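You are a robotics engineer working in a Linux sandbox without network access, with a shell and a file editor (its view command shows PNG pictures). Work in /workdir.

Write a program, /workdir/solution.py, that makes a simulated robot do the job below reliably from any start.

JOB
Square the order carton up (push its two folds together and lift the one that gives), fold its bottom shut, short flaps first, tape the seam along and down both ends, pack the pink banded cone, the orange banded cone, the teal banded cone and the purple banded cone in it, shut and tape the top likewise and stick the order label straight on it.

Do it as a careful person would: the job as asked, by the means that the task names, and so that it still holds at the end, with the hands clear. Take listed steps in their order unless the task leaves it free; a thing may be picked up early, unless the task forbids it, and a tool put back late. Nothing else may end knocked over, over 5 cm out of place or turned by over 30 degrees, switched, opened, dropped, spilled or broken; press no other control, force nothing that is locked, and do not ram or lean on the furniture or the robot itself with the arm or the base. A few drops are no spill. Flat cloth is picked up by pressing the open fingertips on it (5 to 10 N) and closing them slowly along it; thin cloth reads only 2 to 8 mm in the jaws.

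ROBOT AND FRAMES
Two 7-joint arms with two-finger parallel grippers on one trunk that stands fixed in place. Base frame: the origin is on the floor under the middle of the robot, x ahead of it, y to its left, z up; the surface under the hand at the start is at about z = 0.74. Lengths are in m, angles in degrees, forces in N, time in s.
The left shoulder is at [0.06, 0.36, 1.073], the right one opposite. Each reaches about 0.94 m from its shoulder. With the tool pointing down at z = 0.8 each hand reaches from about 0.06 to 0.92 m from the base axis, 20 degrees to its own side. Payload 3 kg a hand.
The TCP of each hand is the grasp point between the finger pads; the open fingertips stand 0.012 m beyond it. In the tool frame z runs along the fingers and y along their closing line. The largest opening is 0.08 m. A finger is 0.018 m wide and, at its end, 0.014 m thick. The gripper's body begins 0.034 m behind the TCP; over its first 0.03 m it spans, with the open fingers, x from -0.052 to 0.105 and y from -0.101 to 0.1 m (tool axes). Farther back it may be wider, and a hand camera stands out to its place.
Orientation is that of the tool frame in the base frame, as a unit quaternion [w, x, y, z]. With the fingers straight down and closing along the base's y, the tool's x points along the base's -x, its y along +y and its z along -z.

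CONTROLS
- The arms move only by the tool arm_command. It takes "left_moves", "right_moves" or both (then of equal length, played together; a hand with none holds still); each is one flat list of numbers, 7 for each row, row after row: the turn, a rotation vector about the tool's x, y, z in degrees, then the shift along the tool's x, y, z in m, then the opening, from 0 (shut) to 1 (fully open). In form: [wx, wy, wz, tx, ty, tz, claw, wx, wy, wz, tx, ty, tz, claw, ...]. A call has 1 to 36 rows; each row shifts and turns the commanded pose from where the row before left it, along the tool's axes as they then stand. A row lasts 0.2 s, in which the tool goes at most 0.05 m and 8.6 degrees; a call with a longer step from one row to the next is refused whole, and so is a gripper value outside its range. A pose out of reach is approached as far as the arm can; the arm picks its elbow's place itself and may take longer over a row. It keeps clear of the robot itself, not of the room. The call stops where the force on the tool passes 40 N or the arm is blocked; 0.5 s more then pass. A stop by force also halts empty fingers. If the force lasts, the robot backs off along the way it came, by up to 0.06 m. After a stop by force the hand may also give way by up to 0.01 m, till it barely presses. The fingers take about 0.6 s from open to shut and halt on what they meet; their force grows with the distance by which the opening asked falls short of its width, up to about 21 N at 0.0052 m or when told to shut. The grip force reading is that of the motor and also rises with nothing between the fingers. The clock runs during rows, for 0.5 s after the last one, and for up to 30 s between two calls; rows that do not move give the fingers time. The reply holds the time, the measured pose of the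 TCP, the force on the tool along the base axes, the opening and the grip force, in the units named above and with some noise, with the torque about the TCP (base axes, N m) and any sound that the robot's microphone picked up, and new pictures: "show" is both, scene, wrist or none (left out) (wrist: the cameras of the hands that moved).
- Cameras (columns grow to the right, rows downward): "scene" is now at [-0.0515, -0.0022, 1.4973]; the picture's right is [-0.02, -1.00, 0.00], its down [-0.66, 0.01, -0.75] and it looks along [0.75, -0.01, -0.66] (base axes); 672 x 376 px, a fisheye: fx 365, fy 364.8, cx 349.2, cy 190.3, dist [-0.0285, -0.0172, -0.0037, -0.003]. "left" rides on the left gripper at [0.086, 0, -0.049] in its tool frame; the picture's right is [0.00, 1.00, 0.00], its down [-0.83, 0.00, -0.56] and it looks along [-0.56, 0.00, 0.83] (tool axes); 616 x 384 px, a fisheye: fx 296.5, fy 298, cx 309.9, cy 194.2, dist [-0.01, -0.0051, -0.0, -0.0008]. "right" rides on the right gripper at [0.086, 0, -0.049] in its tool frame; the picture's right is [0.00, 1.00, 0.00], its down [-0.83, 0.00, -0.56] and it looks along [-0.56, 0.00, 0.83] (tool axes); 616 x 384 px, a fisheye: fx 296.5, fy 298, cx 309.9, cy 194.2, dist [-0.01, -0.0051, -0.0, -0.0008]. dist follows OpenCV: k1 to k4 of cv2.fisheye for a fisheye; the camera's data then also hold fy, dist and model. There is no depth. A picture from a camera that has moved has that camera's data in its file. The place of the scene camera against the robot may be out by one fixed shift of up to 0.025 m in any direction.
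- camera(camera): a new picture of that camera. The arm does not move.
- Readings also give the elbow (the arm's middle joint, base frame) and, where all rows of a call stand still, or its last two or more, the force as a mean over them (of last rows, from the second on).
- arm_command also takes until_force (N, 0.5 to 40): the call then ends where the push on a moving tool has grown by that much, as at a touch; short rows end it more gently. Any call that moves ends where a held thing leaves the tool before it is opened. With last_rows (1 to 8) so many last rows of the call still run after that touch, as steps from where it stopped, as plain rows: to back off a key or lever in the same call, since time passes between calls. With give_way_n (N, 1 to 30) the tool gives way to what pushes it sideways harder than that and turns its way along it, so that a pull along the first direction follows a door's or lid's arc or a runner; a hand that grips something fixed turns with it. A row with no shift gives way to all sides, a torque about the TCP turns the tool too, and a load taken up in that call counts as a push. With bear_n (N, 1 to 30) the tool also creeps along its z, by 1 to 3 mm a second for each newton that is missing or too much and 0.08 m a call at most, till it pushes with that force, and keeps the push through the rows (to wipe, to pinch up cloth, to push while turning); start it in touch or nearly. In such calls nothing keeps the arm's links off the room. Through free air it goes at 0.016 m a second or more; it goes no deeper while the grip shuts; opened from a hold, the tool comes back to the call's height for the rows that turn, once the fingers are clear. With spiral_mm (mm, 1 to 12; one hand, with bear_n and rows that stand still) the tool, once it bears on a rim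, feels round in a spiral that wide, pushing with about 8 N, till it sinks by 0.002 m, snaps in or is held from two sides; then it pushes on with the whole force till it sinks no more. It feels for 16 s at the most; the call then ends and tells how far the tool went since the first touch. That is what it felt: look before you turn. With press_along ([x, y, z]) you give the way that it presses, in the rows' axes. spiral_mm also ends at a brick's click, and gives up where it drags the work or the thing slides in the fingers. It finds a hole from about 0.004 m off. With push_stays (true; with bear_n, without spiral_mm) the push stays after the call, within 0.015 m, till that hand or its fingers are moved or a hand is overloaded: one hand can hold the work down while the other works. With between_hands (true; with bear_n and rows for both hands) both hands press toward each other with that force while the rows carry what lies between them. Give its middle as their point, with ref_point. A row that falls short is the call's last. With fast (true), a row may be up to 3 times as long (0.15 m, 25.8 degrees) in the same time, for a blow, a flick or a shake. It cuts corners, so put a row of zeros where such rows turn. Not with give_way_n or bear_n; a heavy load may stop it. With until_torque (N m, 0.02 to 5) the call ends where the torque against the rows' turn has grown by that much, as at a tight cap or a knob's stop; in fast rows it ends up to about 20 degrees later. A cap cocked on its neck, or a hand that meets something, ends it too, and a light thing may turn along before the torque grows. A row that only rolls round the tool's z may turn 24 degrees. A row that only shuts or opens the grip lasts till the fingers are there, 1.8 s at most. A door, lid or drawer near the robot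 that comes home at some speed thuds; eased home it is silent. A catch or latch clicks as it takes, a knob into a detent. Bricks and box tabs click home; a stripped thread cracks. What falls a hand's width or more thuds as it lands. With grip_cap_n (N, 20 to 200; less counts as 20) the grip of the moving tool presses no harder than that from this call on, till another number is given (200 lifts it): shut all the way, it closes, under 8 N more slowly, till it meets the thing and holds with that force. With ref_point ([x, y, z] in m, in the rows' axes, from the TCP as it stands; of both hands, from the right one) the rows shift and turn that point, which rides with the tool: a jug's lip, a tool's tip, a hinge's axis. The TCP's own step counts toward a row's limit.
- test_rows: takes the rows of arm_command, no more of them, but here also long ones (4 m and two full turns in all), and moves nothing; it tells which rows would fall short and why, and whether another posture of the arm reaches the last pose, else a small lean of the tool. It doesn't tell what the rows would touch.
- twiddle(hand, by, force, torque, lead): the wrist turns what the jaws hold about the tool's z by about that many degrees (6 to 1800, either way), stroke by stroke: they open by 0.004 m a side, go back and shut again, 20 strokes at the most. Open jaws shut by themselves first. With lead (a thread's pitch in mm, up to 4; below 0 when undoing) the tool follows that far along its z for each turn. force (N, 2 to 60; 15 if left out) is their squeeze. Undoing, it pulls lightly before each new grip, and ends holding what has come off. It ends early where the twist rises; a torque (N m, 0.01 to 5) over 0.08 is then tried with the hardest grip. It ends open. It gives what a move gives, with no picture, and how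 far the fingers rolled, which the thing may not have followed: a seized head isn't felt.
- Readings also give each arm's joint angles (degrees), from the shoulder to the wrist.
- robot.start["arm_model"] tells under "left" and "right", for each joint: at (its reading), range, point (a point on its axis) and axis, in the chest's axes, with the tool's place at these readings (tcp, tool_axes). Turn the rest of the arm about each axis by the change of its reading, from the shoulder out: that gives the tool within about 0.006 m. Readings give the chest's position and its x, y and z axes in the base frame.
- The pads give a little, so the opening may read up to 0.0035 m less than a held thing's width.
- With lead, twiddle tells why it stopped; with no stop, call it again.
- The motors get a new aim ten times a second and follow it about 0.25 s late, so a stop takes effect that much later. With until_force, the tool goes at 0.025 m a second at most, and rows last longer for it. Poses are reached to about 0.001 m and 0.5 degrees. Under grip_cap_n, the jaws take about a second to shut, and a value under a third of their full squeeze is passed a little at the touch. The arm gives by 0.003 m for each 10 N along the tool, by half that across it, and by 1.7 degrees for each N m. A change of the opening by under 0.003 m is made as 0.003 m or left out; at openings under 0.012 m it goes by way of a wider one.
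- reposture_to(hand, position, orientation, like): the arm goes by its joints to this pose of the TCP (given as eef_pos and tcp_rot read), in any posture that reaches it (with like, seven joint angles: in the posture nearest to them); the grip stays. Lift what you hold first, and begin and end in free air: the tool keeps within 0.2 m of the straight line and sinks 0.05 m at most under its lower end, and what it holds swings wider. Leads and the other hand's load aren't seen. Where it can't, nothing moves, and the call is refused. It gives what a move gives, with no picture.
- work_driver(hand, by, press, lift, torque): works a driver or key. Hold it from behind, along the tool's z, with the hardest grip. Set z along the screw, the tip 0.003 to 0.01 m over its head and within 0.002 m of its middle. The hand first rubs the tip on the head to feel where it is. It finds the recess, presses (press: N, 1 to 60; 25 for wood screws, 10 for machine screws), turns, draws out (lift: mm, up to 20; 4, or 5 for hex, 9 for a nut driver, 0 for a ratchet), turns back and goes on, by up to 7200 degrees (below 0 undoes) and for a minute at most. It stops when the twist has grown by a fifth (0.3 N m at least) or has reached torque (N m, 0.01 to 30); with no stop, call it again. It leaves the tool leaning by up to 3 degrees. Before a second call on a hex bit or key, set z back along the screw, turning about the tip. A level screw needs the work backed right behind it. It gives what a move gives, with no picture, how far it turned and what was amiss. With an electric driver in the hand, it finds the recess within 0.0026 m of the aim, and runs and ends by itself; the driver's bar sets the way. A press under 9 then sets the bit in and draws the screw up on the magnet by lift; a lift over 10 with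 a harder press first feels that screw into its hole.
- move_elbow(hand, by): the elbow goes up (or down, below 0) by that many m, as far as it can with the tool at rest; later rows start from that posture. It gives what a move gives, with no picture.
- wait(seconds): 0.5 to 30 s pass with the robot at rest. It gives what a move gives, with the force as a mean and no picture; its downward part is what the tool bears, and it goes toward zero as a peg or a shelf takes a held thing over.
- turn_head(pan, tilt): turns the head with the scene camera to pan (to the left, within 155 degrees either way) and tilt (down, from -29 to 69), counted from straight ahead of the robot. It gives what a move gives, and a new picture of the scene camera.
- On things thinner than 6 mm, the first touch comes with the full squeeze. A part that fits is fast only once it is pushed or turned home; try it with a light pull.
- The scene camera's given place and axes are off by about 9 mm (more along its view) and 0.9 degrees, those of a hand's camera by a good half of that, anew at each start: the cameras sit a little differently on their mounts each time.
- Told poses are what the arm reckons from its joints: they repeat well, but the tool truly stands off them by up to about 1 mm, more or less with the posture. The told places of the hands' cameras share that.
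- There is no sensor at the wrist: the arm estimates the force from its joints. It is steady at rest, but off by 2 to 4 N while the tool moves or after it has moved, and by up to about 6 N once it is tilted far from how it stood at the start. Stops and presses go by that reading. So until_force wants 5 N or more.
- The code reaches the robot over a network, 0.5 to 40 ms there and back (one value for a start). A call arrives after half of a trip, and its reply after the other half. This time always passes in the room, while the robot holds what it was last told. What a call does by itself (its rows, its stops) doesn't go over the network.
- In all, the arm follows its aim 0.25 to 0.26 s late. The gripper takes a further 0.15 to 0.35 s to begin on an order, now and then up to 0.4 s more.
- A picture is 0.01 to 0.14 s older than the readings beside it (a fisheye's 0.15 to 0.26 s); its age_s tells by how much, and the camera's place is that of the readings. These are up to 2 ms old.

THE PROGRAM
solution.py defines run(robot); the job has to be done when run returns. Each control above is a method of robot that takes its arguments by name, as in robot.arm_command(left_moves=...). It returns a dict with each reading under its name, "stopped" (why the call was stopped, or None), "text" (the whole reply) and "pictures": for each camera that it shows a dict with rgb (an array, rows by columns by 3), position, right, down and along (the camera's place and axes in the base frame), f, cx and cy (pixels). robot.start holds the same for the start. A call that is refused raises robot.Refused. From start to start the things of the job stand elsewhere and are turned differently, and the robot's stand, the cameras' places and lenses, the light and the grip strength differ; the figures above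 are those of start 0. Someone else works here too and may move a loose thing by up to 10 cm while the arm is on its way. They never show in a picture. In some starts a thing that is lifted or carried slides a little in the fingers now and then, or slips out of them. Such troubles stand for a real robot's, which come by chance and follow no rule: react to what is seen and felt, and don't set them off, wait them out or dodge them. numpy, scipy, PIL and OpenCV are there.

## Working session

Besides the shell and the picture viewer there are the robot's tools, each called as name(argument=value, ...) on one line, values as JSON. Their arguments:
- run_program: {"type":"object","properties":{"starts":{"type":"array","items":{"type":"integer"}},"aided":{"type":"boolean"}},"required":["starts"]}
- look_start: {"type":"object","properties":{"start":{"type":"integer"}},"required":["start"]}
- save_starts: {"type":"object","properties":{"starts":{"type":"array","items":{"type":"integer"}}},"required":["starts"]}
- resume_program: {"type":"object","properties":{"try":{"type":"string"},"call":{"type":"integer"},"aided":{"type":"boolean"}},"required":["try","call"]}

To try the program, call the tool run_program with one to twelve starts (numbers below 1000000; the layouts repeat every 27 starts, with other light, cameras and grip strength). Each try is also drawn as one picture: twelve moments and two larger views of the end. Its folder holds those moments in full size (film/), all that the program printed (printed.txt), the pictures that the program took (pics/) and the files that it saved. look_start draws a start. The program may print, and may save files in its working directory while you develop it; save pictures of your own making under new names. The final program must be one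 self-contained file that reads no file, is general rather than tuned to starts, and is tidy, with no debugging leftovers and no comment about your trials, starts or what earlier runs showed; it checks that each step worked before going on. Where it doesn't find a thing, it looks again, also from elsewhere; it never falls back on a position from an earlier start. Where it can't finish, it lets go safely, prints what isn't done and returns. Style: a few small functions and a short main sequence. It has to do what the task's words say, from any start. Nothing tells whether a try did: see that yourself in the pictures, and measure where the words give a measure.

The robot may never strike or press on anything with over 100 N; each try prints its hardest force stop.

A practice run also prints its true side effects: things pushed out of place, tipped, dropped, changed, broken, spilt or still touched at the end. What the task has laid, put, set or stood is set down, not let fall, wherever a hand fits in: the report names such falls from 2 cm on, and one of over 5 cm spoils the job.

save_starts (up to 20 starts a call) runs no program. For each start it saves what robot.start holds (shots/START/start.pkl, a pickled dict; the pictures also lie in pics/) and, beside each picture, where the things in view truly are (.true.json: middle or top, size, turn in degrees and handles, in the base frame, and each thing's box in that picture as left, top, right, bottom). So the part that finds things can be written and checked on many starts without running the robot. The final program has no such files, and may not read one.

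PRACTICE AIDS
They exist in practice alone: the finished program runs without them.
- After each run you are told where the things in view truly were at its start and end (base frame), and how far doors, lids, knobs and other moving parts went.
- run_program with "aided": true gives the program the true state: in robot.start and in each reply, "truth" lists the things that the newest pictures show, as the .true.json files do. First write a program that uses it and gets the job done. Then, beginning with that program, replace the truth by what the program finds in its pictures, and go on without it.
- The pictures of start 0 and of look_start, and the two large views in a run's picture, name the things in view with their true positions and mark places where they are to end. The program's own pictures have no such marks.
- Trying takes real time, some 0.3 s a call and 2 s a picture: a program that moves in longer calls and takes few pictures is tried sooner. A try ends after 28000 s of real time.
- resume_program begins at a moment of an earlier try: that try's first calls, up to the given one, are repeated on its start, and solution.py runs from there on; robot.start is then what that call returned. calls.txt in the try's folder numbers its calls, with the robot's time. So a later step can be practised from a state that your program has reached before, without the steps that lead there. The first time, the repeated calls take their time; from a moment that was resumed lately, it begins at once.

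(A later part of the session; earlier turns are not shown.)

```bash
cd /workdir; ls; ls dev; wc -l dev/*.py; cat mk.sh
```

```text
__pycache__
cam.py
dev
last.sh
mk.sh
mont.py
pics
runs
shots
solution.py
start0
tab.py
truth0.pkl
v
base.py
dbg.py
e1.py
e10.py
e11.py
e12.py
e13.py
e14.py
e15.py
e16.py
e17.py
e18.py
e19.py
e2.py
e20.py
e21.py
e22.py
e23.py
e24.py
e3.py
e4.py
e5.py
e6.py
e7.py
e8.py
e9.py
kin.py
off.py
s1.py
s2.py
s3.py
start.py
steps.py
   74 dev/base.py
   37 dev/dbg.py
   22 dev/e1.py
   25 dev/e10.py
   14 dev/e11.py
   16 dev/e12.py
   19 dev/e13.py
   20 dev/e14.py
   12 dev/e15.py
   14 dev/e16.py
   16 dev/e17.py
   11 dev/e18.py
    7 dev/e19.py
   21 dev/e2.py
    9 dev/e20.py
   10 dev/e21.py
   20 dev/e22.py
   13 dev/e23.py
    9 dev/e24.py
   22 dev/e3.py
    9 dev/e4.py
   23 dev/e5.py
   18 dev/e6.py
   27 dev/e7.py
   15 dev/e8.py
   22 dev/e9.py
   35 dev/kin.py
   29 dev/off.py
   19 dev/s1.py
    9 dev/s2.py
   14 dev/s3.py
    1 dev/start.py
  111 dev/steps.py
  723 total
#!/bin/bash
cd /workdir; cat dev/base.py dev/start.py dev/kin.py dev/dbg.py "$@" > solution.py
python3 -m py_compile solution.py
```

```bash
cd /workdir; cat dev/base.py dev/start.py dev/kin.py dev/dbg.py
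```

```text
import numpy as np, cv2, json, pickle, time
from scipy.spatial.transform import Rotation as Rot
np.set_printoptions(precision=4, suppress=True, linewidth=200)
A = lambda *a: np.array(a, float)
X, Y, Z = np.eye(3)
def unit(v):
    v = np.asarray(v, float); return v / np.linalg.norm(v)
def rot(axis, deg): return Rot.from_rotvec(unit(axis) * np.radians(deg)).as_matrix()
def frame(z, x):
    z = unit(z); x = unit(np.asarray(x, float) - z * np.dot(x, z)); return np.column_stack([x, np.cross(z, x), z])
DOWN = frame(-Z, -X)
def q2R(q): return Rot.from_quat([q[1], q[2], q[3], q[0]]).as_matrix()
def R2q(R):
    q = Rot.from_matrix(R).as_quat(); return [float(q[3]), float(q[0]), float(q[1]), float(q[2])]
CAMP = A(0.086, 0, -0.049)
CAMR = np.column_stack([A(0, 1, 0), unit(A(-0.8268, 0, -0.5625)), unit(A(-0.5625, 0, 0.8268))])
def look_pose(eye, target, down):
    a = unit(np.asarray(target) - eye); d = unit(np.asarray(down, float) - a * np.dot(down, a)); r = np.cross(d, a)
    R = np.column_stack([r, d, a]) @ CAMR.T
    return np.asarray(eye) - R @ CAMP, R
class Bot:
    def __init__(s, robot):
        s.r = robot; s.last = robot.start; s.claw = {h: min(1, robot.start[h + '_opening'] / 0.08) for h in ('left', 'right')}
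        s.truth = {}; s.n = 0; s.take(robot.start); s.aim={h:s.pose(h) for h in s.claw}
    def take(s, rep):
        if 'left_eef_pos' in rep: s.last = rep
        for t in rep.get('truth') or []:
            if isinstance(t, dict): s.truth[t['name']] = t
        return rep
    def pose(s, h): return np.array(s.last[h + '_eef_pos']), q2R(s.last[h + '_tcp_rot'])
    def force(s, h): return np.array(s.last[h + '_force'])
    def rows(s, h, path):
        p, R = s.aim[h]; out = []
        for (q, Q, c) in path:
            out.append(list(np.degrees(Rot.from_matrix(R.T @ Q).as_rotvec())) + list(R.T @ (q - p)) + [c]); p, R = q, Q
        return out
    def interp(s, hands, step=0.045, turn=8):
        """hands: {h: [(p,R[,claw]), ...]} of equal length"""
        cur = {h: (*s.aim[h], s.claw[h]) for h in hands}; out = {h: [] for h in hands}
        for k in range(len(next(iter(hands.values())))):
            n = 1; tg = {}
            for h in hands:
                w = hands[h][k]; p, R, c = cur[h]
                q = p if w[0] is None else np.asarray(w[0], float); Q = R if len(w) < 2 or w[1] is None else w[1]; cc = w[2] if len(w) > 2 else c
                rv = Rot.from_matrix(R.T @ Q).as_rotvec(); tg[h] = (q, Q, cc, rv)
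                n = max(n, int(np.ceil(np.linalg.norm(q - p) / step - 1e-6)), int(np.ceil(np.degrees(np.linalg.norm(rv)) / turn - 1e-6)))
            for h in hands:
                p, R, c = cur[h]; q, Q, cc, rv = tg[h]
                for i in range(1, n + 1): out[h].append((p + (q - p) * i / n, R @ Rot.from_rotvec(rv * i / n).as_matrix(), cc))
                cur[h] = (q, Q, cc)
        return out
    def go(s, step=0.045, turn=8, show=None, left=None, right=None, **kw):
        hands = {h: w for h, w in (('left', left), ('right', right)) if w is not None}
        hands = {h: (w if isinstance(w, list) else [w]) for h, w in hands.items()}
        paths = s.interp(hands, step, turn); n = len(next(iter(paths.values())))
        for i in range(0, n, 36):
            a = {h + '_moves': [float(v) for r in s.rows(h, paths[h][i:i + 36]) for v in r] for h in hands}
            if show and i + 36 >= n: a['show'] = show
            rep = s.take(s.r.arm_command(**a, **kw))
            for h in hands: s.claw[h] = paths[h][min(n, i + 36) - 1][2]
            for h in hands: s.aim[h] = s.pose(h) if rep['stopped'] else paths[h][min(n, i + 36) - 1][:2]
            if rep['stopped']: break
        for h in hands:
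            p, R = s.pose(h); q, Q, _ = paths[h][-1]
            print(f"[{rep['clock']:.1f}] {h[0]} p{p} e{np.round((p-q)*1000,1)} a{np.degrees(np.linalg.norm(Rot.from_matrix(R.T@Q).as_rotvec())):.1f} F{s.force(h)} o{rep[h+'_opening']} g{rep[h+'_finger_force']}", (rep['stopped'] or '')[:110], [l for l in rep['text'].split('\n') if 'sound' in l or 'heard' in l] or '', [l for l in rep['text'].split('\n') if ':' not in l[:22]] if np.linalg.norm(p-q)>.02 and not rep['stopped'] else '')
        return rep
    def mv(s, h, *w, **kw): return s.go(**{h: tuple(w)}, **kw)
    def pic(s, c, name=None):
        rep = s.take(s.r.camera(camera=c)); p = rep['pictures'][c]
        if name: pickle.dump(p, open(name + '.pkl', 'wb'))
        return p
    def tr(s, key=''):
        for n, t in s.truth.items():
            if key in n: print('   T', {k: v for k, v in t.items() if k not in ('box', 'moves', 'shut_open')})
START={'arm_model': {'left': {'at': [17.68, 8.6, 4.06, 111.29, -0.64, 60.18, 21.91], 'range': [[-164.0, 164.0], [-99.0, 99.0], [-164.0, 164.0], [6.0, 174.0], [-164.0, 164.0], [-33.0, 179.0], [-209.0, 119.0]], 'point': [[0.06, 0.36, 0.0], [0.06, 0.36, 0.0], [0.105, 0.3457, 0.3124], [0.1808, 0.3154, 0.3001], [0.5279, 0.1759, 0.1804], [0.5279, 0.1759, 0.1804], [0.6093, 0.1429, 0.0734]], 'axis': [[0.0, 0.0, -1.0], [0.3036, 0.9528, 0.0], [-0.1424, 0.0454, -0.9888], [0.3696, 0.9291, -0.0106], [-0.8038, 0.3254, 0.498], [0.3748, 0.9271, -0.0009], [0.0011, 0.0005, 1.0]], 'slides': [False, False, False, False, False, False, False], 'tcp': [0.6092, 0.1428, -0.0266], 'tool_axes': [[-1.0, 0.0018, 0.0011], [0.0018, 1.0, -0.0005], [-0.0011, -0.0005, -1.0]]}, 'right': {'at': [5.94, -26.15, 5.39, 137.86, 2.58, 68.22, 10.06], 'range': [[-164.0, 164.0], [-99.0, 99.0], [-164.0, 164.0], [6.0, 174.0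], [-164.0, 164.0], [-33.0, 179.0], [-209.0, 119.0]], 'point': [[0.06, -0.36, 0.0], [0.06, -0.36, 0.0], [-0.0785, -0.3744, 0.2837], [-0.006, -0.3591, 0.3199], [0.3749, -0.2894, 0.2538], [0.3749, -0.2894, 0.2538], [0.4616, -0.2743, 0.1468]], 'axis': [[0.0, 0.0, 1.0], [-0.1035, 0.9946, 0.0], [-0.4383, -0.0456, 0.8977], [-0.1869, 0.9815, -0.0414], [0.9149, 0.1585, -0.3713], [-0.1706, 0.9853, 0.0004], [-0.0002, 0.0003, -1.0]], 'slides': [False, False, False, False, False, False, False], 'tcp': [0.4615, -0.2743, 0.0468], 'tool_axes': [[-1.0, 0.0041, 0.0002], [0.0041, 1.0, 0.0003], [-0.0002, 0.0003, -1.0]]}}, 'chest position': [0.0, 0.0002, 1.0731]}
class Arm:
    def __init__(s, start, h):
        m = start['arm_model'][h]; o = np.array(start['chest position'])
        s.q0 = np.array(m['at']); s.lim = np.array(m['range']); s.pt = np.array(m['point']) + o
        s.ax = np.array([unit(a) for a in m['axis']]); s.p0 = np.array(m['tcp']) + o; s.R0 = np.array(m['tool_axes']).T
    def fk(s, q):
        R, t, pts, axes = np.eye(3), np.zeros(3), [], []
        for a, p, Q in zip(s.ax, s.pt, Rot.from_rotvec(s.ax * np.radians(q - s.q0)[:, None]).as_matrix()):
            pts.append(R @ p + t); axes.append(R @ a)
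            t = t + R @ (p - Q @ p); R = R @ Q
        return R @ s.p0 + t, R @ s.R0, np.array(pts), np.array(axes)
    def ik(s, p, R, q, n=40):
        q = np.array(q, float)
        for _ in range(n):
            t, Q, pts, axes = s.fk(q)
            e = np.r_[p - t, .3 * Rot.from_matrix(R @ Q.T).as_rotvec()]
            J = np.vstack([np.cross(axes, t - pts).T, .3 * axes.T])
            pull = np.zeros(7); pull[2] = -np.radians(q[2]) * .5
            Ji = J.T @ np.linalg.inv(J @ J.T + 1e-4 * np.eye(6))
            d = np.degrees(Ji @ e + (np.eye(7) - Ji @ J) @ pull)
            q = np.clip(q + d * min(1, 25 / (np.abs(d).max() + 1e-9)), s.lim[:, 0] + 4, s.lim[:, 1] - 4)
        return q, np.linalg.norm(e)
    def best(s, p, R):
        out = []
        for q5 in (-60, 0, 60):
            for q7 in (-150, -45, 60):
                q, e = s.ik(p, R, [10, 15, 0, 115, q5, 60, q7], 25)
                out.append((e * 100 + (abs(q[4]) + abs(q[2])) / 300 + max(0, 20 - (q - s.lim[:, 0]).min(), 20 - (s.lim[:, 1] - q).min()) / 30, list(q), e))
        c, q, e = min(out); return np.array(q), e
def swing(b, h, p, R, like=None):
    if like is None: like, e = Arm(b.r.start if 'arm_model' in b.r.start else START, h).best(p, R)
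    rep = b.take(b.r.reposture_to(hand=h, position=[float(v) for v in p], orientation=R2q(R), like=[float(v) for v in like]))
    b.aim[h]=(np.asarray(p,float),R)
    print(f"[{rep['clock']:.1f}] swing {h} like {np.round(like)} got {rep[h+'_joint angles']} e{np.round((b.pose(h)[0]-p)*1000,1)}", rep['stopped'] or '')
    return rep
def walls(b, cam='scene'):
    b.truth={}; b.pic(cam)
    t=b.truth.get('order carton inside',{})
    print('    ', ' '.join('%s=%s'%(''.join(w[0] for w in n[13:].split()),t['now']) for n,t in sorted(b.truth.items()) if 'now' in t), t.get('top'), t.get('yaw'))
def carton(b):
    t=b.truth['order carton inside']; u=rot(Z,t['yaw'])@X; w=np.cross(Z,u)
    c=np.array(t['top'])+w*0.055; c[2]=0.742
    return c,u,w
def tilt(d,deg): return frame(unit(d)*np.cos(np.radians(deg))-Z*np.sin(np.radians(deg)),Z)
def tip(p,R,c=None):
    return (np.asarray(p)-.012*R[:,2],R) if c is None else (np.asarray(p)-.012*R[:,2],R,c)
def sd(a): return np.sin(np.radians(a))
def cd(a): return np.cos(np.radians(a))
def boxf(b,h=.197):
    walls(b); P={}; s=None
    for k in ('left','right','front','back'):
        for n,t in b.truth.items():
            if n.startswith('order carton '+k):
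                P[k]=np.array(t['centre'] if 'wall' in n else t['pivot'])
                if k in ('front','back') and 'flap' in n: s=unit(t['axis'])
    if 'left' in P and 'right' in P: c=(P['left']+P['right'])/2; s=unit((P['left']-P['right'])*A(1,1,0))
    else: c=(P['front']+P['back'])/2
    s=s*np.sign(s[0]); c[2]=.74+h; print('     box',c,np.degrees(np.arctan2(s[1],s[0])).round(1))
    return c,s,np.cross(Z,s)
def qs(b): print('     q',b.last['left_joint angles'],b.last['right_joint angles'])
def ff(b):
    r=b.r.wait(seconds=.5); print('     F',r['left_force'],r['right_force'])
def on_flap(hinge,out,a,r,R,gap=0,finger=0):
    d=Z*cd(a)-out*sd(a); n=out*cd(a)+Z*sd(a)
    p=hinge+r*d+n*(.002+gap+abs(n@R[:,0])*.009+abs(n@R[:,1])*.007)
    return p-.012*R[:,2]+finger*.047*R[:,1]*np.sign(R[:,1]@out),R,1
def both(b,P,**k): return b.go(left=[p[0] for p in P],right=[p[1] for p in P],**k)
ROLLER=A(-.182,-.033,0)
def gun_pose(roller,t,lean):
    R=rot(t,lean)@frame(-t,Z); return roller-R@ROLLER,R
def gs(b):
    r=b.r.wait(seconds=.5); print('     F',r['left_force'],'T',r['left_torque'],r['left_opening'],'R',r['right_force'])
```

```bash
cd /workdir; cat dev/steps.py dev/e24.py
```

```text
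def axes(psi): s=rot(Z,psi)@X; return s,np.cross(Z,s)
def short_flaps(b,c,s,c2=None,s2=None,a0=0):
    def at(c,s,a,gap=0,dz=0):
        t=np.cross(Z,s); r=np.interp(a,(0,90,170),(.058,.04,.033))
        RL=rot(t,5)@frame(-Z,t*cd(20)+s*sd(20)); RR=rot(Z,180)@RL
        return on_flap(c+s*.107+Z*(dz-.004),s,a,r,RL,gap,1),on_flap(c-s*.107+Z*(dz-.004),-s,a,r,RR,gap,1)
    l,r=at(c,s,0,.015,.06); swing(b,'left',*l[:2]); swing(b,'right',*r[:2])
    both(b,[at(c,s,0,.015,.06),at(c,s,0,.015)])
    both(b,[at(c,s,a) for a in (0,15,30,45,60,75,90,105,120,135,145)],step=.02)
    if c2 is not None:
        both(b,[at(c+(c2-c)*k,unit(s+(s2-s)*k),145) for k in (.25,.5,.75,1)],step=.02,turn=3); c,s=c2,s2
    both(b,[at(c,s,155)]); walls(b)
    both(b,[at(c,s,a) for a in (140,120,90)]+[at(c,s,90,.08)],step=.02)
def long_flaps(b,c,s):
    t=np.cross(Z,s); RL=frame(-Z*sd(63)-t*cd(63),t); RR=rot(Z,180)@RL
    def at(a,r,gap=0,dz=0): return on_flap(c+t*.077+Z*dz,t,a,r,RL,gap),on_flap(c-t*.077+Z*dz,-t,a,r,RR,gap)
    b.go(left=(b.pose('left')[0]+t*.12+Z*.05,),right=(b.pose('right')[0]-t*.12+Z*.05,))
    l,r=at(0,.058,.02,.08); swing(b,'left',*l[:2]); swing(b,'right',*r[:2])
    both(b,[at(0,.058,.015)])
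    both(b,[at(a,.058-.016*a/90) for a in (0,15,30,45,60,75,90)]+[at(90,.042,-.008)],step=.02); ff(b); walls(b)
    both(b,[at(a,.042) for a in (75,60)]+[at(45,.04,.04,.08)],step=.02)
def holder(c,s,sh,dz,kap=55,lam=48):
    d=rot(Z,kap)@s; R=frame(d*sd(lam)-Z*cd(lam),d); return tip(c+s*sh+Z*(.002+.009*sd(lam)+dz)+d*.009*cd(lam),R,1)
def flip(b,c,s,c2=None,s2=None,grip=.007):
    t=np.cross(Z,s); c2=c if c2 is None else c2; s2=s if s2 is None else s2
    def at(ph,z,gap=-grip,k=0):
        cc=c+(c2-c)*k; ss=unit(s+(s2-s)*k); t=np.cross(Z,ss); out=[]
        for o in (t,-t):
            tau=np.interp(ph,(0,40,120,180),(15,0,0,-35)); R=rot(t,ph)@frame(-o*cd(tau)-Z*sd(tau),-Z)
            out.append(tip(A(cc[0],cc[1],z)+o*(.079+.009*abs(sd(tau))+gap),R,1))
        return out
    l,r=at(0,1.05,.04); swing(b,'left',*l[:2],like=[14,16,0,133,95,45,-141]); swing(b,'right',*r[:2],like=[19,35,0,102,66,64,-131])
    both(b,[at(0,1.05,.04),at(0,.895,.02)]); both(b,[at(0,.895)],step=.005); ff(b); walls(b)
    both(b,[at(0,.93)],step=.01); ff(b); walls(b)
    both(b,[at(ph,np.interp(ph,(0,30,150,180),(.93,.98,.98,.9)),k=ph/180) for ph in range(15,91,15)]); ff(b); walls(b)
    both(b,[at(ph,np.interp(ph,(0,30,150,180),(.93,.98,.98,.9)),k=ph/180) for ph in range(105,181,15)]); ff(b); walls(b)
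    both(b,[at(180,.81,k=1)],step=.02); both(b,[at(180,.793,k=1)],step=.005); ff(b); walls(b)
    both(b,[at(180,.793,.02,k=1)],step=.005); both(b,[at(180,1.05,.05,k=1)]); walls(b)
def in_flap(hinge,out,a,r,R,gap=0,finger=0):
    d=Z*cd(a)+out*sd(a); n=-out*cd(a)+Z*sd(a)
    p=hinge+r*d+n*(.002+gap+abs(n@R[:,0])*.009+abs(n@R[:,1])*.007)
    return p-.012*R[:,2]+finger*.047*R[:,1]*np.sign(R[:,1]@out),R,1
def splay(b,c,s):
    t=np.cross(Z,s); RL=frame(-Z*cd(15)-t*sd(15),t); RR=rot(Z,180)@RL
    def at(a,gap=0,dz=0): return in_flap(c+t*.077+Z*dz,t,a,.058,RL,gap),in_flap(c-t*.077+Z*dz,-t,a,.058,RR,gap)
    l,r=at(0,.0,.07); swing(b,'left',*l[:2]); swing(b,'right',*r[:2]); both(b,[at(0,.004,.07),at(0,.004)],step=.02)
    both(b,[at(a) for a in range(15,106,15)],step=.02); ff(b); walls(b)
    both(b,[at(a) for a in (90,70)]+[at(50,.01,.1)],step=.02); walls(b)
    RL=rot(t,5)@frame(-Z,t*cd(20)+s*sd(20)); RR=rot(Z,180)@RL
    def at(a,gap=0,dz=0): return in_flap(c+s*.107+Z*(dz-.004),s,a,.058,RL,gap,1),in_flap(c-s*.107+Z*(dz-.004),-s,a,.058,RR,gap,1)
    b.go(left=(b.aim['left'][0]+t*.1,),right=(b.aim['right'][0]-t*.1,))
    l,r=at(0,.01,.07); swing(b,'left',*l[:2]); swing(b,'right',*r[:2]); both(b,[at(0,.01,.07),at(0,.01)],step=.02)
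    both(b,[at(a) for a in range(15,106,15)],step=.02); ff(b); walls(b)
    both(b,[at(a) for a in (90,70)]+[at(50,.01,.1)],step=.02); walls(b)
def pack(b,c,s,name,ds,dt):
    t=np.cross(Z,s); p=np.array(b.truth[name]['centre']); p[2]=.826
    R=rot(s,-(5-dt*333))@frame(-Z,-t)
    swing(b,'right',p+Z*.17,R); b.mv('right',p+Z*.06,R,.8); b.mv('right',p,R,step=.02); b.mv('right',None,None,0)
    Q=rot(t,-7*np.sign(ds)); g=A(c[0],c[1],.748)+s*ds+t*dt+Q@Z*.086
    b.go(right=[(p+Z*.2,R),(g+Z*.2,Q@R)]); b.mv('right',g+Z*.03); b.mv('right',g,step=.005); ff(b); walls(b)
    b.mv('right',None,None,.56); b.mv('right',g+Z*.15,show='wrist'); walls(b); b.tr(name)

def splay_short(b,c,s):
    t=np.cross(Z,s); RL=rot(t,5)@frame(-Z,t*cd(20)+s*sd(20)); RR=rot(Z,180)@RL
    def at(a,gap=0,dz=0): return in_flap(c+s*.107+Z*(dz-.004),s,a,.058,RL,gap,1),in_flap(c-s*.107+Z*(dz-.004),-s,a,.058,RR,gap,1)
    l,r=at(0,.01,.07); swing(b,'left',*l[:2]); swing(b,'right',*r[:2]); both(b,[at(0,.01,.07),at(0,.01)],step=.02)
    both(b,[at(a) for a in range(15,61,15)],step=.02); ff(b); walls(b)
    both(b,[at(a) for a in (40,20)]+[at(20,.01,.08)],step=.02); walls(b)
def out_flap(hinge,out,a,r,R,gap=0,finger=0):
    lean=np.degrees(np.arcsin(-R[:,2]@out))
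    return on_flap(hinge,out,a,r,R,gap+(.075-r)*np.tan(np.radians(max(0,-a-lean))),finger)
def close_short(b,c,s,a0):
    t=np.cross(Z,s); RL=rot(t,5)@frame(-Z,t*cd(20)+s*sd(20)); RR=rot(Z,180)@RL
    def at(a,gap=0,dz=0):
        r=np.interp(a,(0,90,170),(.058,.04,.033))
        return out_flap(c+s*.107+Z*(dz-.004),s,a,r,RL,gap,1),out_flap(c-s*.107+Z*(dz-.004),-s,a,r,RR,gap,1)
    l,r=at(a0,.012,.06); swing(b,'left',*l[:2]); swing(b,'right',*r[:2])
    both(b,[at(a0,.012,.06),at(a0,.012)])
    both(b,[at(a) for a in np.linspace(a0,160,14)],step=.02); ff(b); walls(b); both(b,[at(170)]); ff(b); walls(b)
    both(b,[at(a) for a in (140,120,90)]+[at(90,.1)],step=.02); walls(b)

F180=rot(Z,180)
def pin(c,s,sh,tt,kap,lam,dz=0):
    t=np.cross(Z,s); d=rot(Z,kap)@s; R=frame(d*sd(lam)-Z*cd(lam),-d); return tip(c+s*sh+t*tt+Z*(.002+.009*sd(lam)+dz),R,1)
def close_long(b,c,s,a0):
    t=np.cross(Z,s); RL=frame(-Z*sd(63)-t*cd(63),t); RR=rot(Z,180)@RL
    def at(a,gap=0,dz=0):
        r=np.interp(a,(0,90),(.058,.038))
        return out_flap(c+t*.077+Z*dz,t,a,r,RL,gap),out_flap(c-t*.077+Z*dz,-t,a,r,RR,gap)
    b.go(left=(b.pose('left')[0]+t*.12+Z*.05,),right=(b.pose('right')[0]-t*.12+Z*.05,))
    l,r=at(a0,.015); swing(b,'left',l[0]-l[1][:,2]*.11,l[1]); swing(b,'right',r[0]-r[1][:,2]*.11,r[1])
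    both(b,[at(a0,.015)])
    both(b,[at(a) for a in np.linspace(a0,90,12)]+[at(90,-.004)],step=.02); ff(b); walls(b); assert b.truth['order carton front top flap']['now']>85
    b.go(left=pin(c,s,0,.043,-90,38,-.008),right=pin(c,s,0,-.039,90,30,.002),step=.01); ff(b); walls(b)
    b.go(right=[pin(c,s,.045,-.02,100,30,.002),pin(c,s,.045,0,115,30,.002)],step=.01,turn=4); ff(b); walls(b)
    b.mv('right',*pin(c,s,.045,0,115,30,-.011),step=.005); ff(b)
    b.go(left=[pin(c,s,0,.06,-90,38,.03),pin(c,s,0,.15,-90,38,.12)]); ff(b); walls(b)
def tape(b,c,s,near=-8,far=52):
    t=np.cross(Z,s)
    def g(x,z,l,y=0): p,R=gun_pose(c+s*x+t*y+Z*z,t,l); return p,R@F180
    swing(b,'left',*g(-.02,.06,0,.16))
    b.go(left=[g(-.06,.04,0,.04),g(-.135,.03,near),g(-.135,-.055,near)]); b.mv('left',*g(-.116,-.055,near),step=.01); gs(b); qs(b)
    b.mv('left',*g(-.116,-.003,near),step=.005); gs(b)
    b.go(left=[g(-.106-.010*cd(a),.010*sd(a),near) for a in (30,60,90)]+[g(-.075,.010,near)],step=.005); gs(b); walls(b)
    p=b.aim['right'][0]; b.go(right=[(p+Z*.025,),pin(c,s,0,-.058,90,38,.02)]); walls(b); b.mv('right',*pin(c,s,0,-.058,90,38,-.011),step=.01); ff(b); qs(b)
    b.go(left=[g(0,.010,15),g(.09,.010,35),g(.105,.010,42)],step=.008); gs(b); walls(b)
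    b.go(left=[g(.105+.010*sd(a),.010*cd(a),42+(far-42)*a/90) for a in (30,60,90)]+[g(.116,-.055,far)],step=.005); gs(b); qs(b); walls(b)
    b.mv('left',*g(.116,-.055,36),turn=3); gs(b)
    b.mv('left',*g(.135,-.055,40),step=.005); gs(b)
    b.mv('left',*g(.135,.05,25),step=.01); gs(b); walls(b)
    b.mv('right',*pin(c,s,0,-.09,90,38,.08))
def run(robot):
    b = Bot(robot); c=A(.596,.0625,.863); s,t=axes(17.7)
    close_long(b,c,s,-53); c,s,t=boxf(b,.123)
    G=rot(Z,2)@DOWN@F180; p=A(.6125,.3665,.77)
    swing(b,'left',p+Z*.2,G,like=[0,0,0,125,0,55,-178])
    b.mv('left',p+Z*.06,G,.8); b.mv('left',p,G,.8); b.mv('left',None,None,0); b.mv('left',p+Z*.25,None); gs(b)
    tape(b,c,s)
    b.mv('right',A(.5,-.2,1.1))
    q,R=gun_pose(c+t*.17+Z*.08,t,0); b.mv('left',q,R@F180); swing(b,'left',p+Z*.25,G,like=[0,0,0,125,0,55,-178]); b.mv('left',p+Z*.02,G); b.mv('left',p,G,step=.005); b.mv('left',None,None,.8); b.mv('left',p+Z*.25,None,1); walls(b)
```

resume_program(try="038_start16", call=316, aided=true)

```text
start 16: the program ran to its end; ended at 495 s after 61 calls; force stops 0; side effects: none; picture: runs/039_start16/film.png
truly, at the start (base frame, m): pink banded cone middle [0.682, -0.276, 0.787], turned -107.0 degrees; order carton inside top [0.6, 0.175, 0.818], turned -90.0 degrees; orange banded cone middle [0.563, -0.308, 0.787], turned 139.0 degrees; teal banded cone middle [0.482, -0.264, 0.787], turned 120.0 degrees; purple banded cone middle [0.495, -0.177, 0.787], turned -10.0 degrees; order label middle [0.765, -0.175, 0.815], turned -90.0 degrees; order carton left wall middle [0.655, 0.205, 0.748], turned to 2.0 degrees (shut 90.0, open 0.0); order carton left bottom flap middle [0.56, 0.205, 0.748], turned to 0.0 degrees (shut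 90.0, open 0.0); order carton front bottom flap middle [0.556, 0.175, 0.742], turned to 0.0 degrees (shut 90.0, open 0.0); order carton back wall middle [0.655, 0.025, 0.751], turned to 178.0 degrees (shut 90.0, open 0.0); order carton back bottom flap middle [0.556, 0.025, 0.751], turned to 0.0 degrees (shut 90.0, open 0.0); order carton left top flap middle [0.75, 0.205, 0.748], turned to 0.0 degrees (shut 90.0, open 0.0); order carton front top flap middle [0.754, 0.175, 0.742], turned to 0.0 degrees (shut 90.0, open 0.0); order carton right wall middle [0.655, -0.005, 0.744], turned to 2.0 degrees (shut 90.0, open 0.0); order carton right bottom flap middle [0.56, -0.005, 0.744], turned to -0.0 degrees (shut 90.0, open 0.0); order carton back top flap middle [0.754, 0.025, 0.751], turned to 0.0 degrees (shut 90.0, open 0.0)
truly, at the end (base frame, m): order carton middle [0.564, 0.137, 0.802], turned 22.0 degrees; pink banded cone middle [0.597, 0.015, 0.793], turned -103.0 degrees; orange banded cone middle [0.611, 0.056, 0.793], turned 144.0 degrees; teal banded cone middle [0.573, 0.075, 0.793], turned 124.0 degrees; order label middle [0.765, -0.175, 0.815], turned -90.0 degrees; red tape gun middle [0.646, 0.386, 0.769], turned 2.0 degrees; order carton front top flap middle [0.575, 0.11, 0.888], turned to 49.4 degrees (shut 90.0, open 0.0); order carton right top flap middle [0.657, 0.091, 0.858], turned to 91.6 degrees (shut 90.0, open 0.0); order carton back top flap middle [0.611, 0.022, 0.888], turned to 49.5 degrees (shut 90.0, open 0.0); order carton left top flap middle [0.529, 0.041, 0.859], turned to 90.5 degrees (shut 90.0, open 0.0); order carton right wall middle [0.692, 0.105, 0.802], turned to 89.7 degrees (shut 90.0, open 0.0); order carton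 left wall middle [0.494, 0.027, 0.802], turned to 89.7 degrees (shut 90.0, open 0.0); order carton back wall middle [0.621, -0.005, 0.802], turned to 90.3 degrees (shut 90.0, open 0.0); order carton right bottom flap middle [0.657, 0.091, 0.745], turned to 89.7 degrees (shut 90.0, open 0.0); order carton left bottom flap middle [0.529, 0.041, 0.745], turned to 89.7 degrees (shut 90.0, open 0.0); label feeder middle [0.791, -0.175, 0.777], turned -90.0 degrees
truly, parts that move: order carton left wall turns from 90 (shut) to 0 (open) degrees: 2 at the start, 2 to 89.8 on the way, 89.7 at the end; order carton left bottom flap turns from 90 (shut) to 0 (open) degrees: 0 at the start, 0 to 89.9 on the way, 89.7 at the end; order carton front bottom flap turns from 90 (shut) to 0 (open) degrees: 0 at the start, 0 to 0 on the way, 0 at the end; order carton back wall turns from 90 (shut) to 0 (open) degrees: 178 at the start, 90.2 to 178 on the way, 90.3 at the end; order carton back bottom flap turns from 90 (shut) to 0 (open) degrees: 0 at the start, 0 to 0 on the way, 0 at the end; order carton left top flap turns from 90 (shut) to 0 (open) degrees: 0 at the start, -29 to 163.6 on the way, 90.5 at the end; order carton front top flap turns from 90 (shut) to 0 (open) degrees: 0 at the start, -53.1 to 90.7 on the way, 49.4 at the end; order carton right wall turns from 90 (shut) to 0 (open) degrees: 2 at the start, 2 to 89.8 on the way, 89.7 at the end
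rw=89.8 None None
[450.5] r p[0.6179 0.0045 0.8998] e[ 0.   0.5 -0.2] a0.4 F[-3.3  1.2 -1.7] o0.08 g0.1   
     btf=86.1 bw=90.2 ftf=85.8 lbf=89.7 ltf=90.7 lw=89.8 rbf=89.7 rtf=91.8 rw=89.8 None None
[451.9] r p[0.6177 0.0046 0.8796] e[-0.2  0.6 10.6] a0.1 F[-10.3  -0.4  19.9] o0.08 g0.0   
     F [3.4, 0.9, -3.0] [-10.1, -0.3, 19.9]
     q [10.4, -4.9, 15.9, 149.8, 129.7, 67.2, -161.1] [14.2, 35.1, 13.6, 102.4, 42.9, 47.4, -114.5]
[462.8] l p[0.7892 0.1308 1.0309] e[0.5 0.3 0.6] a0.4 F[ 3.5  1.1 -3.1] o0.0219 g29.8   
     F [3.5, 1.4, -2.4] T [0.19, -0.02, -0.05] 0.0219 R [-10.1, -0.2, 20.4]
     btf=90.4 bw=90.2 ftf=58.4 lbf=89.7 ltf=90.7 lw=89.8 rbf=89.7 rtf=91.8 rw=89.8 None None
[469.3] l p[0.8241 0.1426 0.9458] e[ 0.5  0.3 -0.3] a0.4 F[ 4.5  1.9 -4.7] o0.0219 g30.5   
     F [4.5, 1.8, -4.6] T [0.0, -0.17, -0.08] 0.0219 R [-9.7, 0.1, 20.4]
     q [-0.5, 52.1, 6.0, 80.0, 101.7, 70.9, -83.2] [14.2, 35.1, 13.6, 102.3, 42.8, 47.4, -114.5]
     btf=90.4 bw=90.3 ftf=49.4 lbf=89.7 ltf=90.7 lw=89.7 rbf=89.7 rtf=91.8 rw=89.7 None None
[472.1] l p[0.7881 0.1327 0.9777] e[5.1 4.1 3.1] a1.5 F[18.2  3.9 -2. ] o0.0232 g29.6   
     F [17.7, 3.8, -2.1] T [0.41, -0.84, -0.18] 0.0232 R [-14.1, 1.2, 21.9]
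[475.0] l p[0.8121 0.1383 0.9692] e[ 0.2 -0.   0.6] a0.3 F[ 4.2  1.2 -3.7] o0.0224 g30.3   
     F [4.2, 1.2, -4.1] T [0.07, -0.12, -0.18] 0.0224 R [-12.7, 1.5, 21.2]
[479.4] l p[0.7697 0.1248 1.0917] e[ 0.2  0.7 -0.2] a0.1 F[ 3.6  0.9 -4.6] o0.022 g29.5   
     F [3.6, 1.0, -4.4] T [0.17, -0.16, -0.17] 0.022 R [-12.2, 1.7, 20.9]
     btf=90.4 bw=90.3 ftf=49.4 lbf=89.7 ltf=90.7 lw=89.7 rbf=89.7 rtf=91.8 rw=89.7 None None
[481.6] r p[ 0.6282 -0.0263  0.9599] e[ 0.1 -0.  -0.1] a0.2 F[-4.8  0.4 -2.7] o0.08 g0.1   
[483.3] r p[ 0.5004 -0.2004  1.1002] e[ 0.4 -0.4  0.2] a0.3 F[-4.7  0.7 -1.2] o0.08 g0.1   
[485.2] l p[0.5117 0.2162 1.1245] e[ 0.2 -0.4 -0.5] a0.3 F[ 2.8  0.4 -3.3] o0.0219 g29.9   
[488.7] swing left like [   0    0    0  125    0   55 -178] got [-6.7, 4.3, 6.1, 121.1, -0.4, 55.2, -178.5] e[ 0.4  0.2 -0.4] 
[490.4] l p[0.6124 0.3663 0.7904] e[-0.1 -0.2  0.4] a0.3 F[ 0.2  0.  -3. ] o0.0219 g30.2   
[491.7] l p[0.6132 0.3661 0.7704] e[ 0.7 -0.4  0.4] a0.2 F[ 0.8 -0.7 -2.3] o0.0219 g30.0   
[493.6] l p[0.6128 0.3662 0.7704] e[ 0.3 -0.3  0.4] a0.1 F[ 1.1 -0.9 -0.2] o0.0642 g0.0   
[495.3] l p[0.6131 0.3662 1.0201] e[ 0.6 -0.3  0.1] a0.2 F[ 0.  -0.3  0.1] o0.08 g0.0   
     btf=49.5 bw=90.3 ftf=49.4 lbf=89.7 ltf=90.5 lw=89.7 rbf=89.7 rtf=91.6 rw=89.7 None None
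```

```bash
cd /workdir; cut -c1-200 runs/039_start16/printed.txt | head -60; ls runs/039_start16/pics | head -40
```

```text
[404.7] l p[0.672  0.1948 1.0192] e[0.6 0.3 0. ] a0.4 F[ 0.9 -0.7  0.6] o0.08 g0.1   
[404.7] r p[ 0.5206 -0.0713  1.0193] e[ 0.  -0.4 -0.7] a0.4 F[-1.2  0.6 -0.4] o0.08 g0.0   
[406.7] swing left like [  8.  -6.   0. 143.  42.  38. -97.] got [6.6, -5.8, 1.7, 143.2, 41.8, 37.8, -96.4] e[ 0.5  0.4 -0.3] 
[408.8] swing right like [  15.   22.    0.  103.   32.   60. -110.] got [14.0, 22.4, 1.2, 103.1, 31.1, 59.8, -109.9] e[ 0.1 -0.1 -0.2] 
[409.9] l p[0.5504 0.2046 0.8813] e[-0.3  0.3 -0.6] a0.3 F[ 1.5 -1.   2. ] o0.08 g0.1   
[409.9] r p[ 0.6416 -0.0785  0.8824] e[0.3 0.8 0.5] a0.1 F[-3.2  0.  -0.6] o0.08 g0.0   
[413.1] l p[0.5836 0.1015 0.8793] e[ 1.1 -3.3  3.5] a0.3 F[ 3.7 -6.7  6.9] o0.08 g0.1   
[413.1] r p[0.6085 0.0239 0.881 ] e[-1.   3.7  5.2] a0.2 F[-6.4  4.7  8.1] o0.08 g0.1   
     F [3.0, -6.4, 7.2] [-5.8, 4.6, 7.4]
     btf=89.7 bw=90.2 ftf=90.3 lbf=89.8 ltf=90.6 lw=89.8 rbf=89.8 rtf=91.7 rw=89.8 None None
[415.0] l p[0.5823 0.1052 0.8794] e[ 1.6 -5.3  7.4] a0.5 F[ 5.9 -9.4 17.5] o0.0798 g0.0   
[415.0] r p[0.6095 0.0214 0.8851] e[-0.2  1.8  3.2] a0.2 F[-4.5  0.8  5.8] o0.0796 g0.0   
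     F [5.6, -9.1, 17.8] [-3.7, 2.2, 4.9]
     btf=81.2 bw=90.2 ftf=90.4 lbf=89.8 ltf=90.6 lw=89.8 rbf=89.8 rtf=91.7 rw=89.8 None None
[418.4] r p[0.6428 0.0719 0.8839] e[-0.1  0.1  2. ] a0.4 F[-2.4 -3.4  3.2] o0.08 g0.1   
     F [4.3, -5.4, 18.2] [-3.1, -2.9, 2.6]
     btf=85.6 bw=90.2 ftf=90.4 lbf=89.8 ltf=90.6 lw=89.8 rbf=89.8 rtf=91.7 rw=89.8 None None
[420.6] r p[0.6427 0.0722 0.8791] e[-0.2  0.4 10.2] a0.2 F[-7.5 -5.3 17.8] o0.08 g0.1   
     F [5.6, -5.3, 17.1] [-7.4, -5.2, 18.1]
[423.1] l p[0.5481 0.2119 1.    ] e[-0.  -0.5  0. ] a0.3 F[ 2.  -1.3  1.5] o0.08 g0.1   
     F [2.5, -0.9, 1.6] [-8.1, -3.9, 19.2]
     btf=90.7 bw=90.2 ftf=90.7 lbf=89.8 ltf=96.3 lw=89.8 rbf=89.8 rtf=96.3 rw=89.8 None None
     btf=90.7 bw=90.2 ftf=90.7 lbf=89.8 ltf=96.3 lw=89.8 rbf=89.8 rtf=96.3 rw=89.8 None None
     box [0.597 0.066 0.863] 18.6
[426.6] swing left like [   0    0    0  125    0   55 -178] got [-4.2, 8.1, 3.5, 124.1, -0.7, 48.0, -178.2] e[0.  0.5 0. ] 
[427.9] l p[0.6125 0.3665 0.8304] e[0.  0.  0.4] a0.1 F[ 0.3 -0.7  0.2] o0.064 g0.1   
[428.9] l p[0.613  0.3661 0.7706] e[ 0.5 -0.4  0.6] a0.2 F[ 0.2 -2.   1.4] o0.064 g0.0   
[430.2] l p[0.6119 0.3661 0.7704] e[-0.6 -0.4  0.4] a0.3 F[ 0.1 -1.   1.4] o0.0219 g30.0   
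[432.1] l p[0.6119 0.3667 1.0197] e[-0.6  0.2 -0.3] a0.3 F[ 0.8 -1.5 -3.3] o0.0219 g29.3   
     F [0.8, -1.5, -3.3] T [0.11, 0.44, 0.0] 0.0219 R [-7.8, -3.9, 19.3]
[436.6] swing left like [  -3.  -15.    0.  153.  101.   80. -139.] got [-2.9, -15.2, -0.5, 152.9, 101.2, 79.9, -138.8] e[-0.2 -0.2  0.4] 
[439.1] l p[0.4141 0.0047 0.9835] e[ 0.   0.3 -0.1] a0.5 F[ 3.   1.6 -3.3] o0.0219 g30.0   
[440.0] l p[0.4313 0.0105 0.9832] e[-0.8  0.  -0.4] a0.9 F[ 0.4 -0.3 -4. ] o0.0219 g29.5  ['heard: rip'] 
     F [0.3, -0.3, -4.2] T [-0.14, 0.6, -0.08] 0.0219 R [-4.7, -2.0, 18.6]
     q [12.0, 2.2, 17.7, 154.0, 135.6, 71.9, -171.2] [23.4, 49.7, 9.6, 73.7, 23.9, 66.0, -114.2]
[443.8] l p[0.4325 0.0105 1.0355] e[ 0.4  0.  -0.1] a0.1 F[ 3.3 -0.6 -4.3] o0.0219 g30.0   
     F [3.3, -0.6, -4.4] T [0.0, 0.02, 0.01] 0.0219 R [-5.0, -2.2, 18.6]
[447.9] l p[0.4715 0.0243 1.0491] e[0.6 0.7 0.5] a0.2 F[ 3.1  0.7 -4.1] o0.0219 g29.5   
     F [3.1, 0.6, -4.1] T [0.13, -0.11, -0.09] 0.0219 R [-4.8, -2.0, 18.7]
     btf=90.7 bw=90.2 ftf=90.7 lbf=89.7 ltf=96.3 lw=89.8 rbf=89.7 rtf=96.3 rw=89.8 None None
[450.5] r p[0.6179 0.0045 0.8998] e[ 0.   0.5 -0.2] a0.4 F[-3.3  1.2 -1.7] o0.08 g0.1   
     btf=86.1 bw=90.2 ftf=85.8 lbf=89.7 ltf=90.7 lw=89.8 rbf=89.7 rtf=91.8 rw=89.8 None None
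[451.9] r p[0.6177 0.0046 0.8796] e[-0.2  0.6 10.6] a0.1 F[-10.3  -0.4  19.9] o0.08 g0.0   
     F [3.4, 0.9, -3.0] [-10.1, -0.3, 19.9]
     q [10.4, -4.9, 15.9, 149.8, 129.7, 67.2, -161.1] [14.2, 35.1, 13.6, 102.4, 42.9, 47.4, -114.5]
[462.8] l p[0.7892 0.1308 1.0309] e[0.5 0.3 0.6] a0.4 F[ 3.5  1.1 -3.1] o0.0219 g29.8   
     F [3.5, 1.4, -2.4] T [0.19, -0.02, -0.05] 0.0219 R [-10.1, -0.2, 20.4]
     btf=90.4 bw=90.2 ftf=58.4 lbf=89.7 ltf=90.7 lw=89.8 rbf=89.7 rtf=91.8 rw=89.8 None None
[469.3] l p[0.8241 0.1426 0.9458] e[ 0.5  0.3 -0.3] a0.4 F[ 4.5  1.9 -4.7] o0.0219 g30.5   
     F [4.5, 1.8, -4.6] T [0.0, -0.17, -0.08] 0.0219 R [-9.7, 0.1, 20.4]
     q [-0.5, 52.1, 6.0, 80.0, 101.7, 70.9, -83.2] [14.2, 35.1, 13.6, 102.3, 42.8, 47.4, -114.5]
     btf=90.4 bw=90.3 ftf=49.4 lbf=89.7 ltf=90.7 lw=89.7 rbf=89.7 rtf=91.8 rw=89.7 None None
[472.1] l p[0.7881 0.1327 0.9777] e[5.1 4.1 3.1] a1.5 F[18.2  3.9 -2. ] o0.0232 g29.6   
     F [17.7, 3.8, -2.1] T [0.41, -0.84, -0.18] 0.0232 R [-14.1, 1.2, 21.9]
[475.0] l p[0.8121 0.1383 0.9692] e[ 0.2 -0.   0.6] a0.3 F[ 4.2  1.2 -3.7] o0.0224 g30.3   
     F [4.2, 1.2, -4.1] T [0.07, -0.12, -0.18] 0.0224 R [-12.7, 1.5, 21.2]
[479.4] l p[0.7697 0.1248 1.0917] e[ 0.2  0.7 -0.2] a0.1 F[ 3.6  0.9 -4.6] o0.022 g29.5   
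     F [3.6, 1.0, -4.4] T [0.17, -0.16, -0.17] 0.022 R [-12.2, 1.7, 20.9]
     btf=90.4 bw=90.3 ftf=49.4 lbf=89.7 ltf=90.7 lw=89.7 rbf=89.7 rtf=91.8 rw=89.7 None None
[481.6] r p[ 0.6282 -0.0263  0.9599] e[ 0.1 -0.  -0.1] a0.2 F[-4.8  0.4 -2.7] o0.08 g0.1   
378_scene.json
378_scene.png
385_scene.json
385_scene.png
388_scene.json
388_scene.png
391_scene.json
391_scene.png
396_scene.json
396_scene.png
397_scene.json
397_scene.png
413_scene.json
413_scene.png
415_scene.json
415_scene.png
421_scene.json
421_scene.png
424_scene.json
424_scene.png
431_scene.json
431_scene.png
440_scene.json
440_scene.png
```

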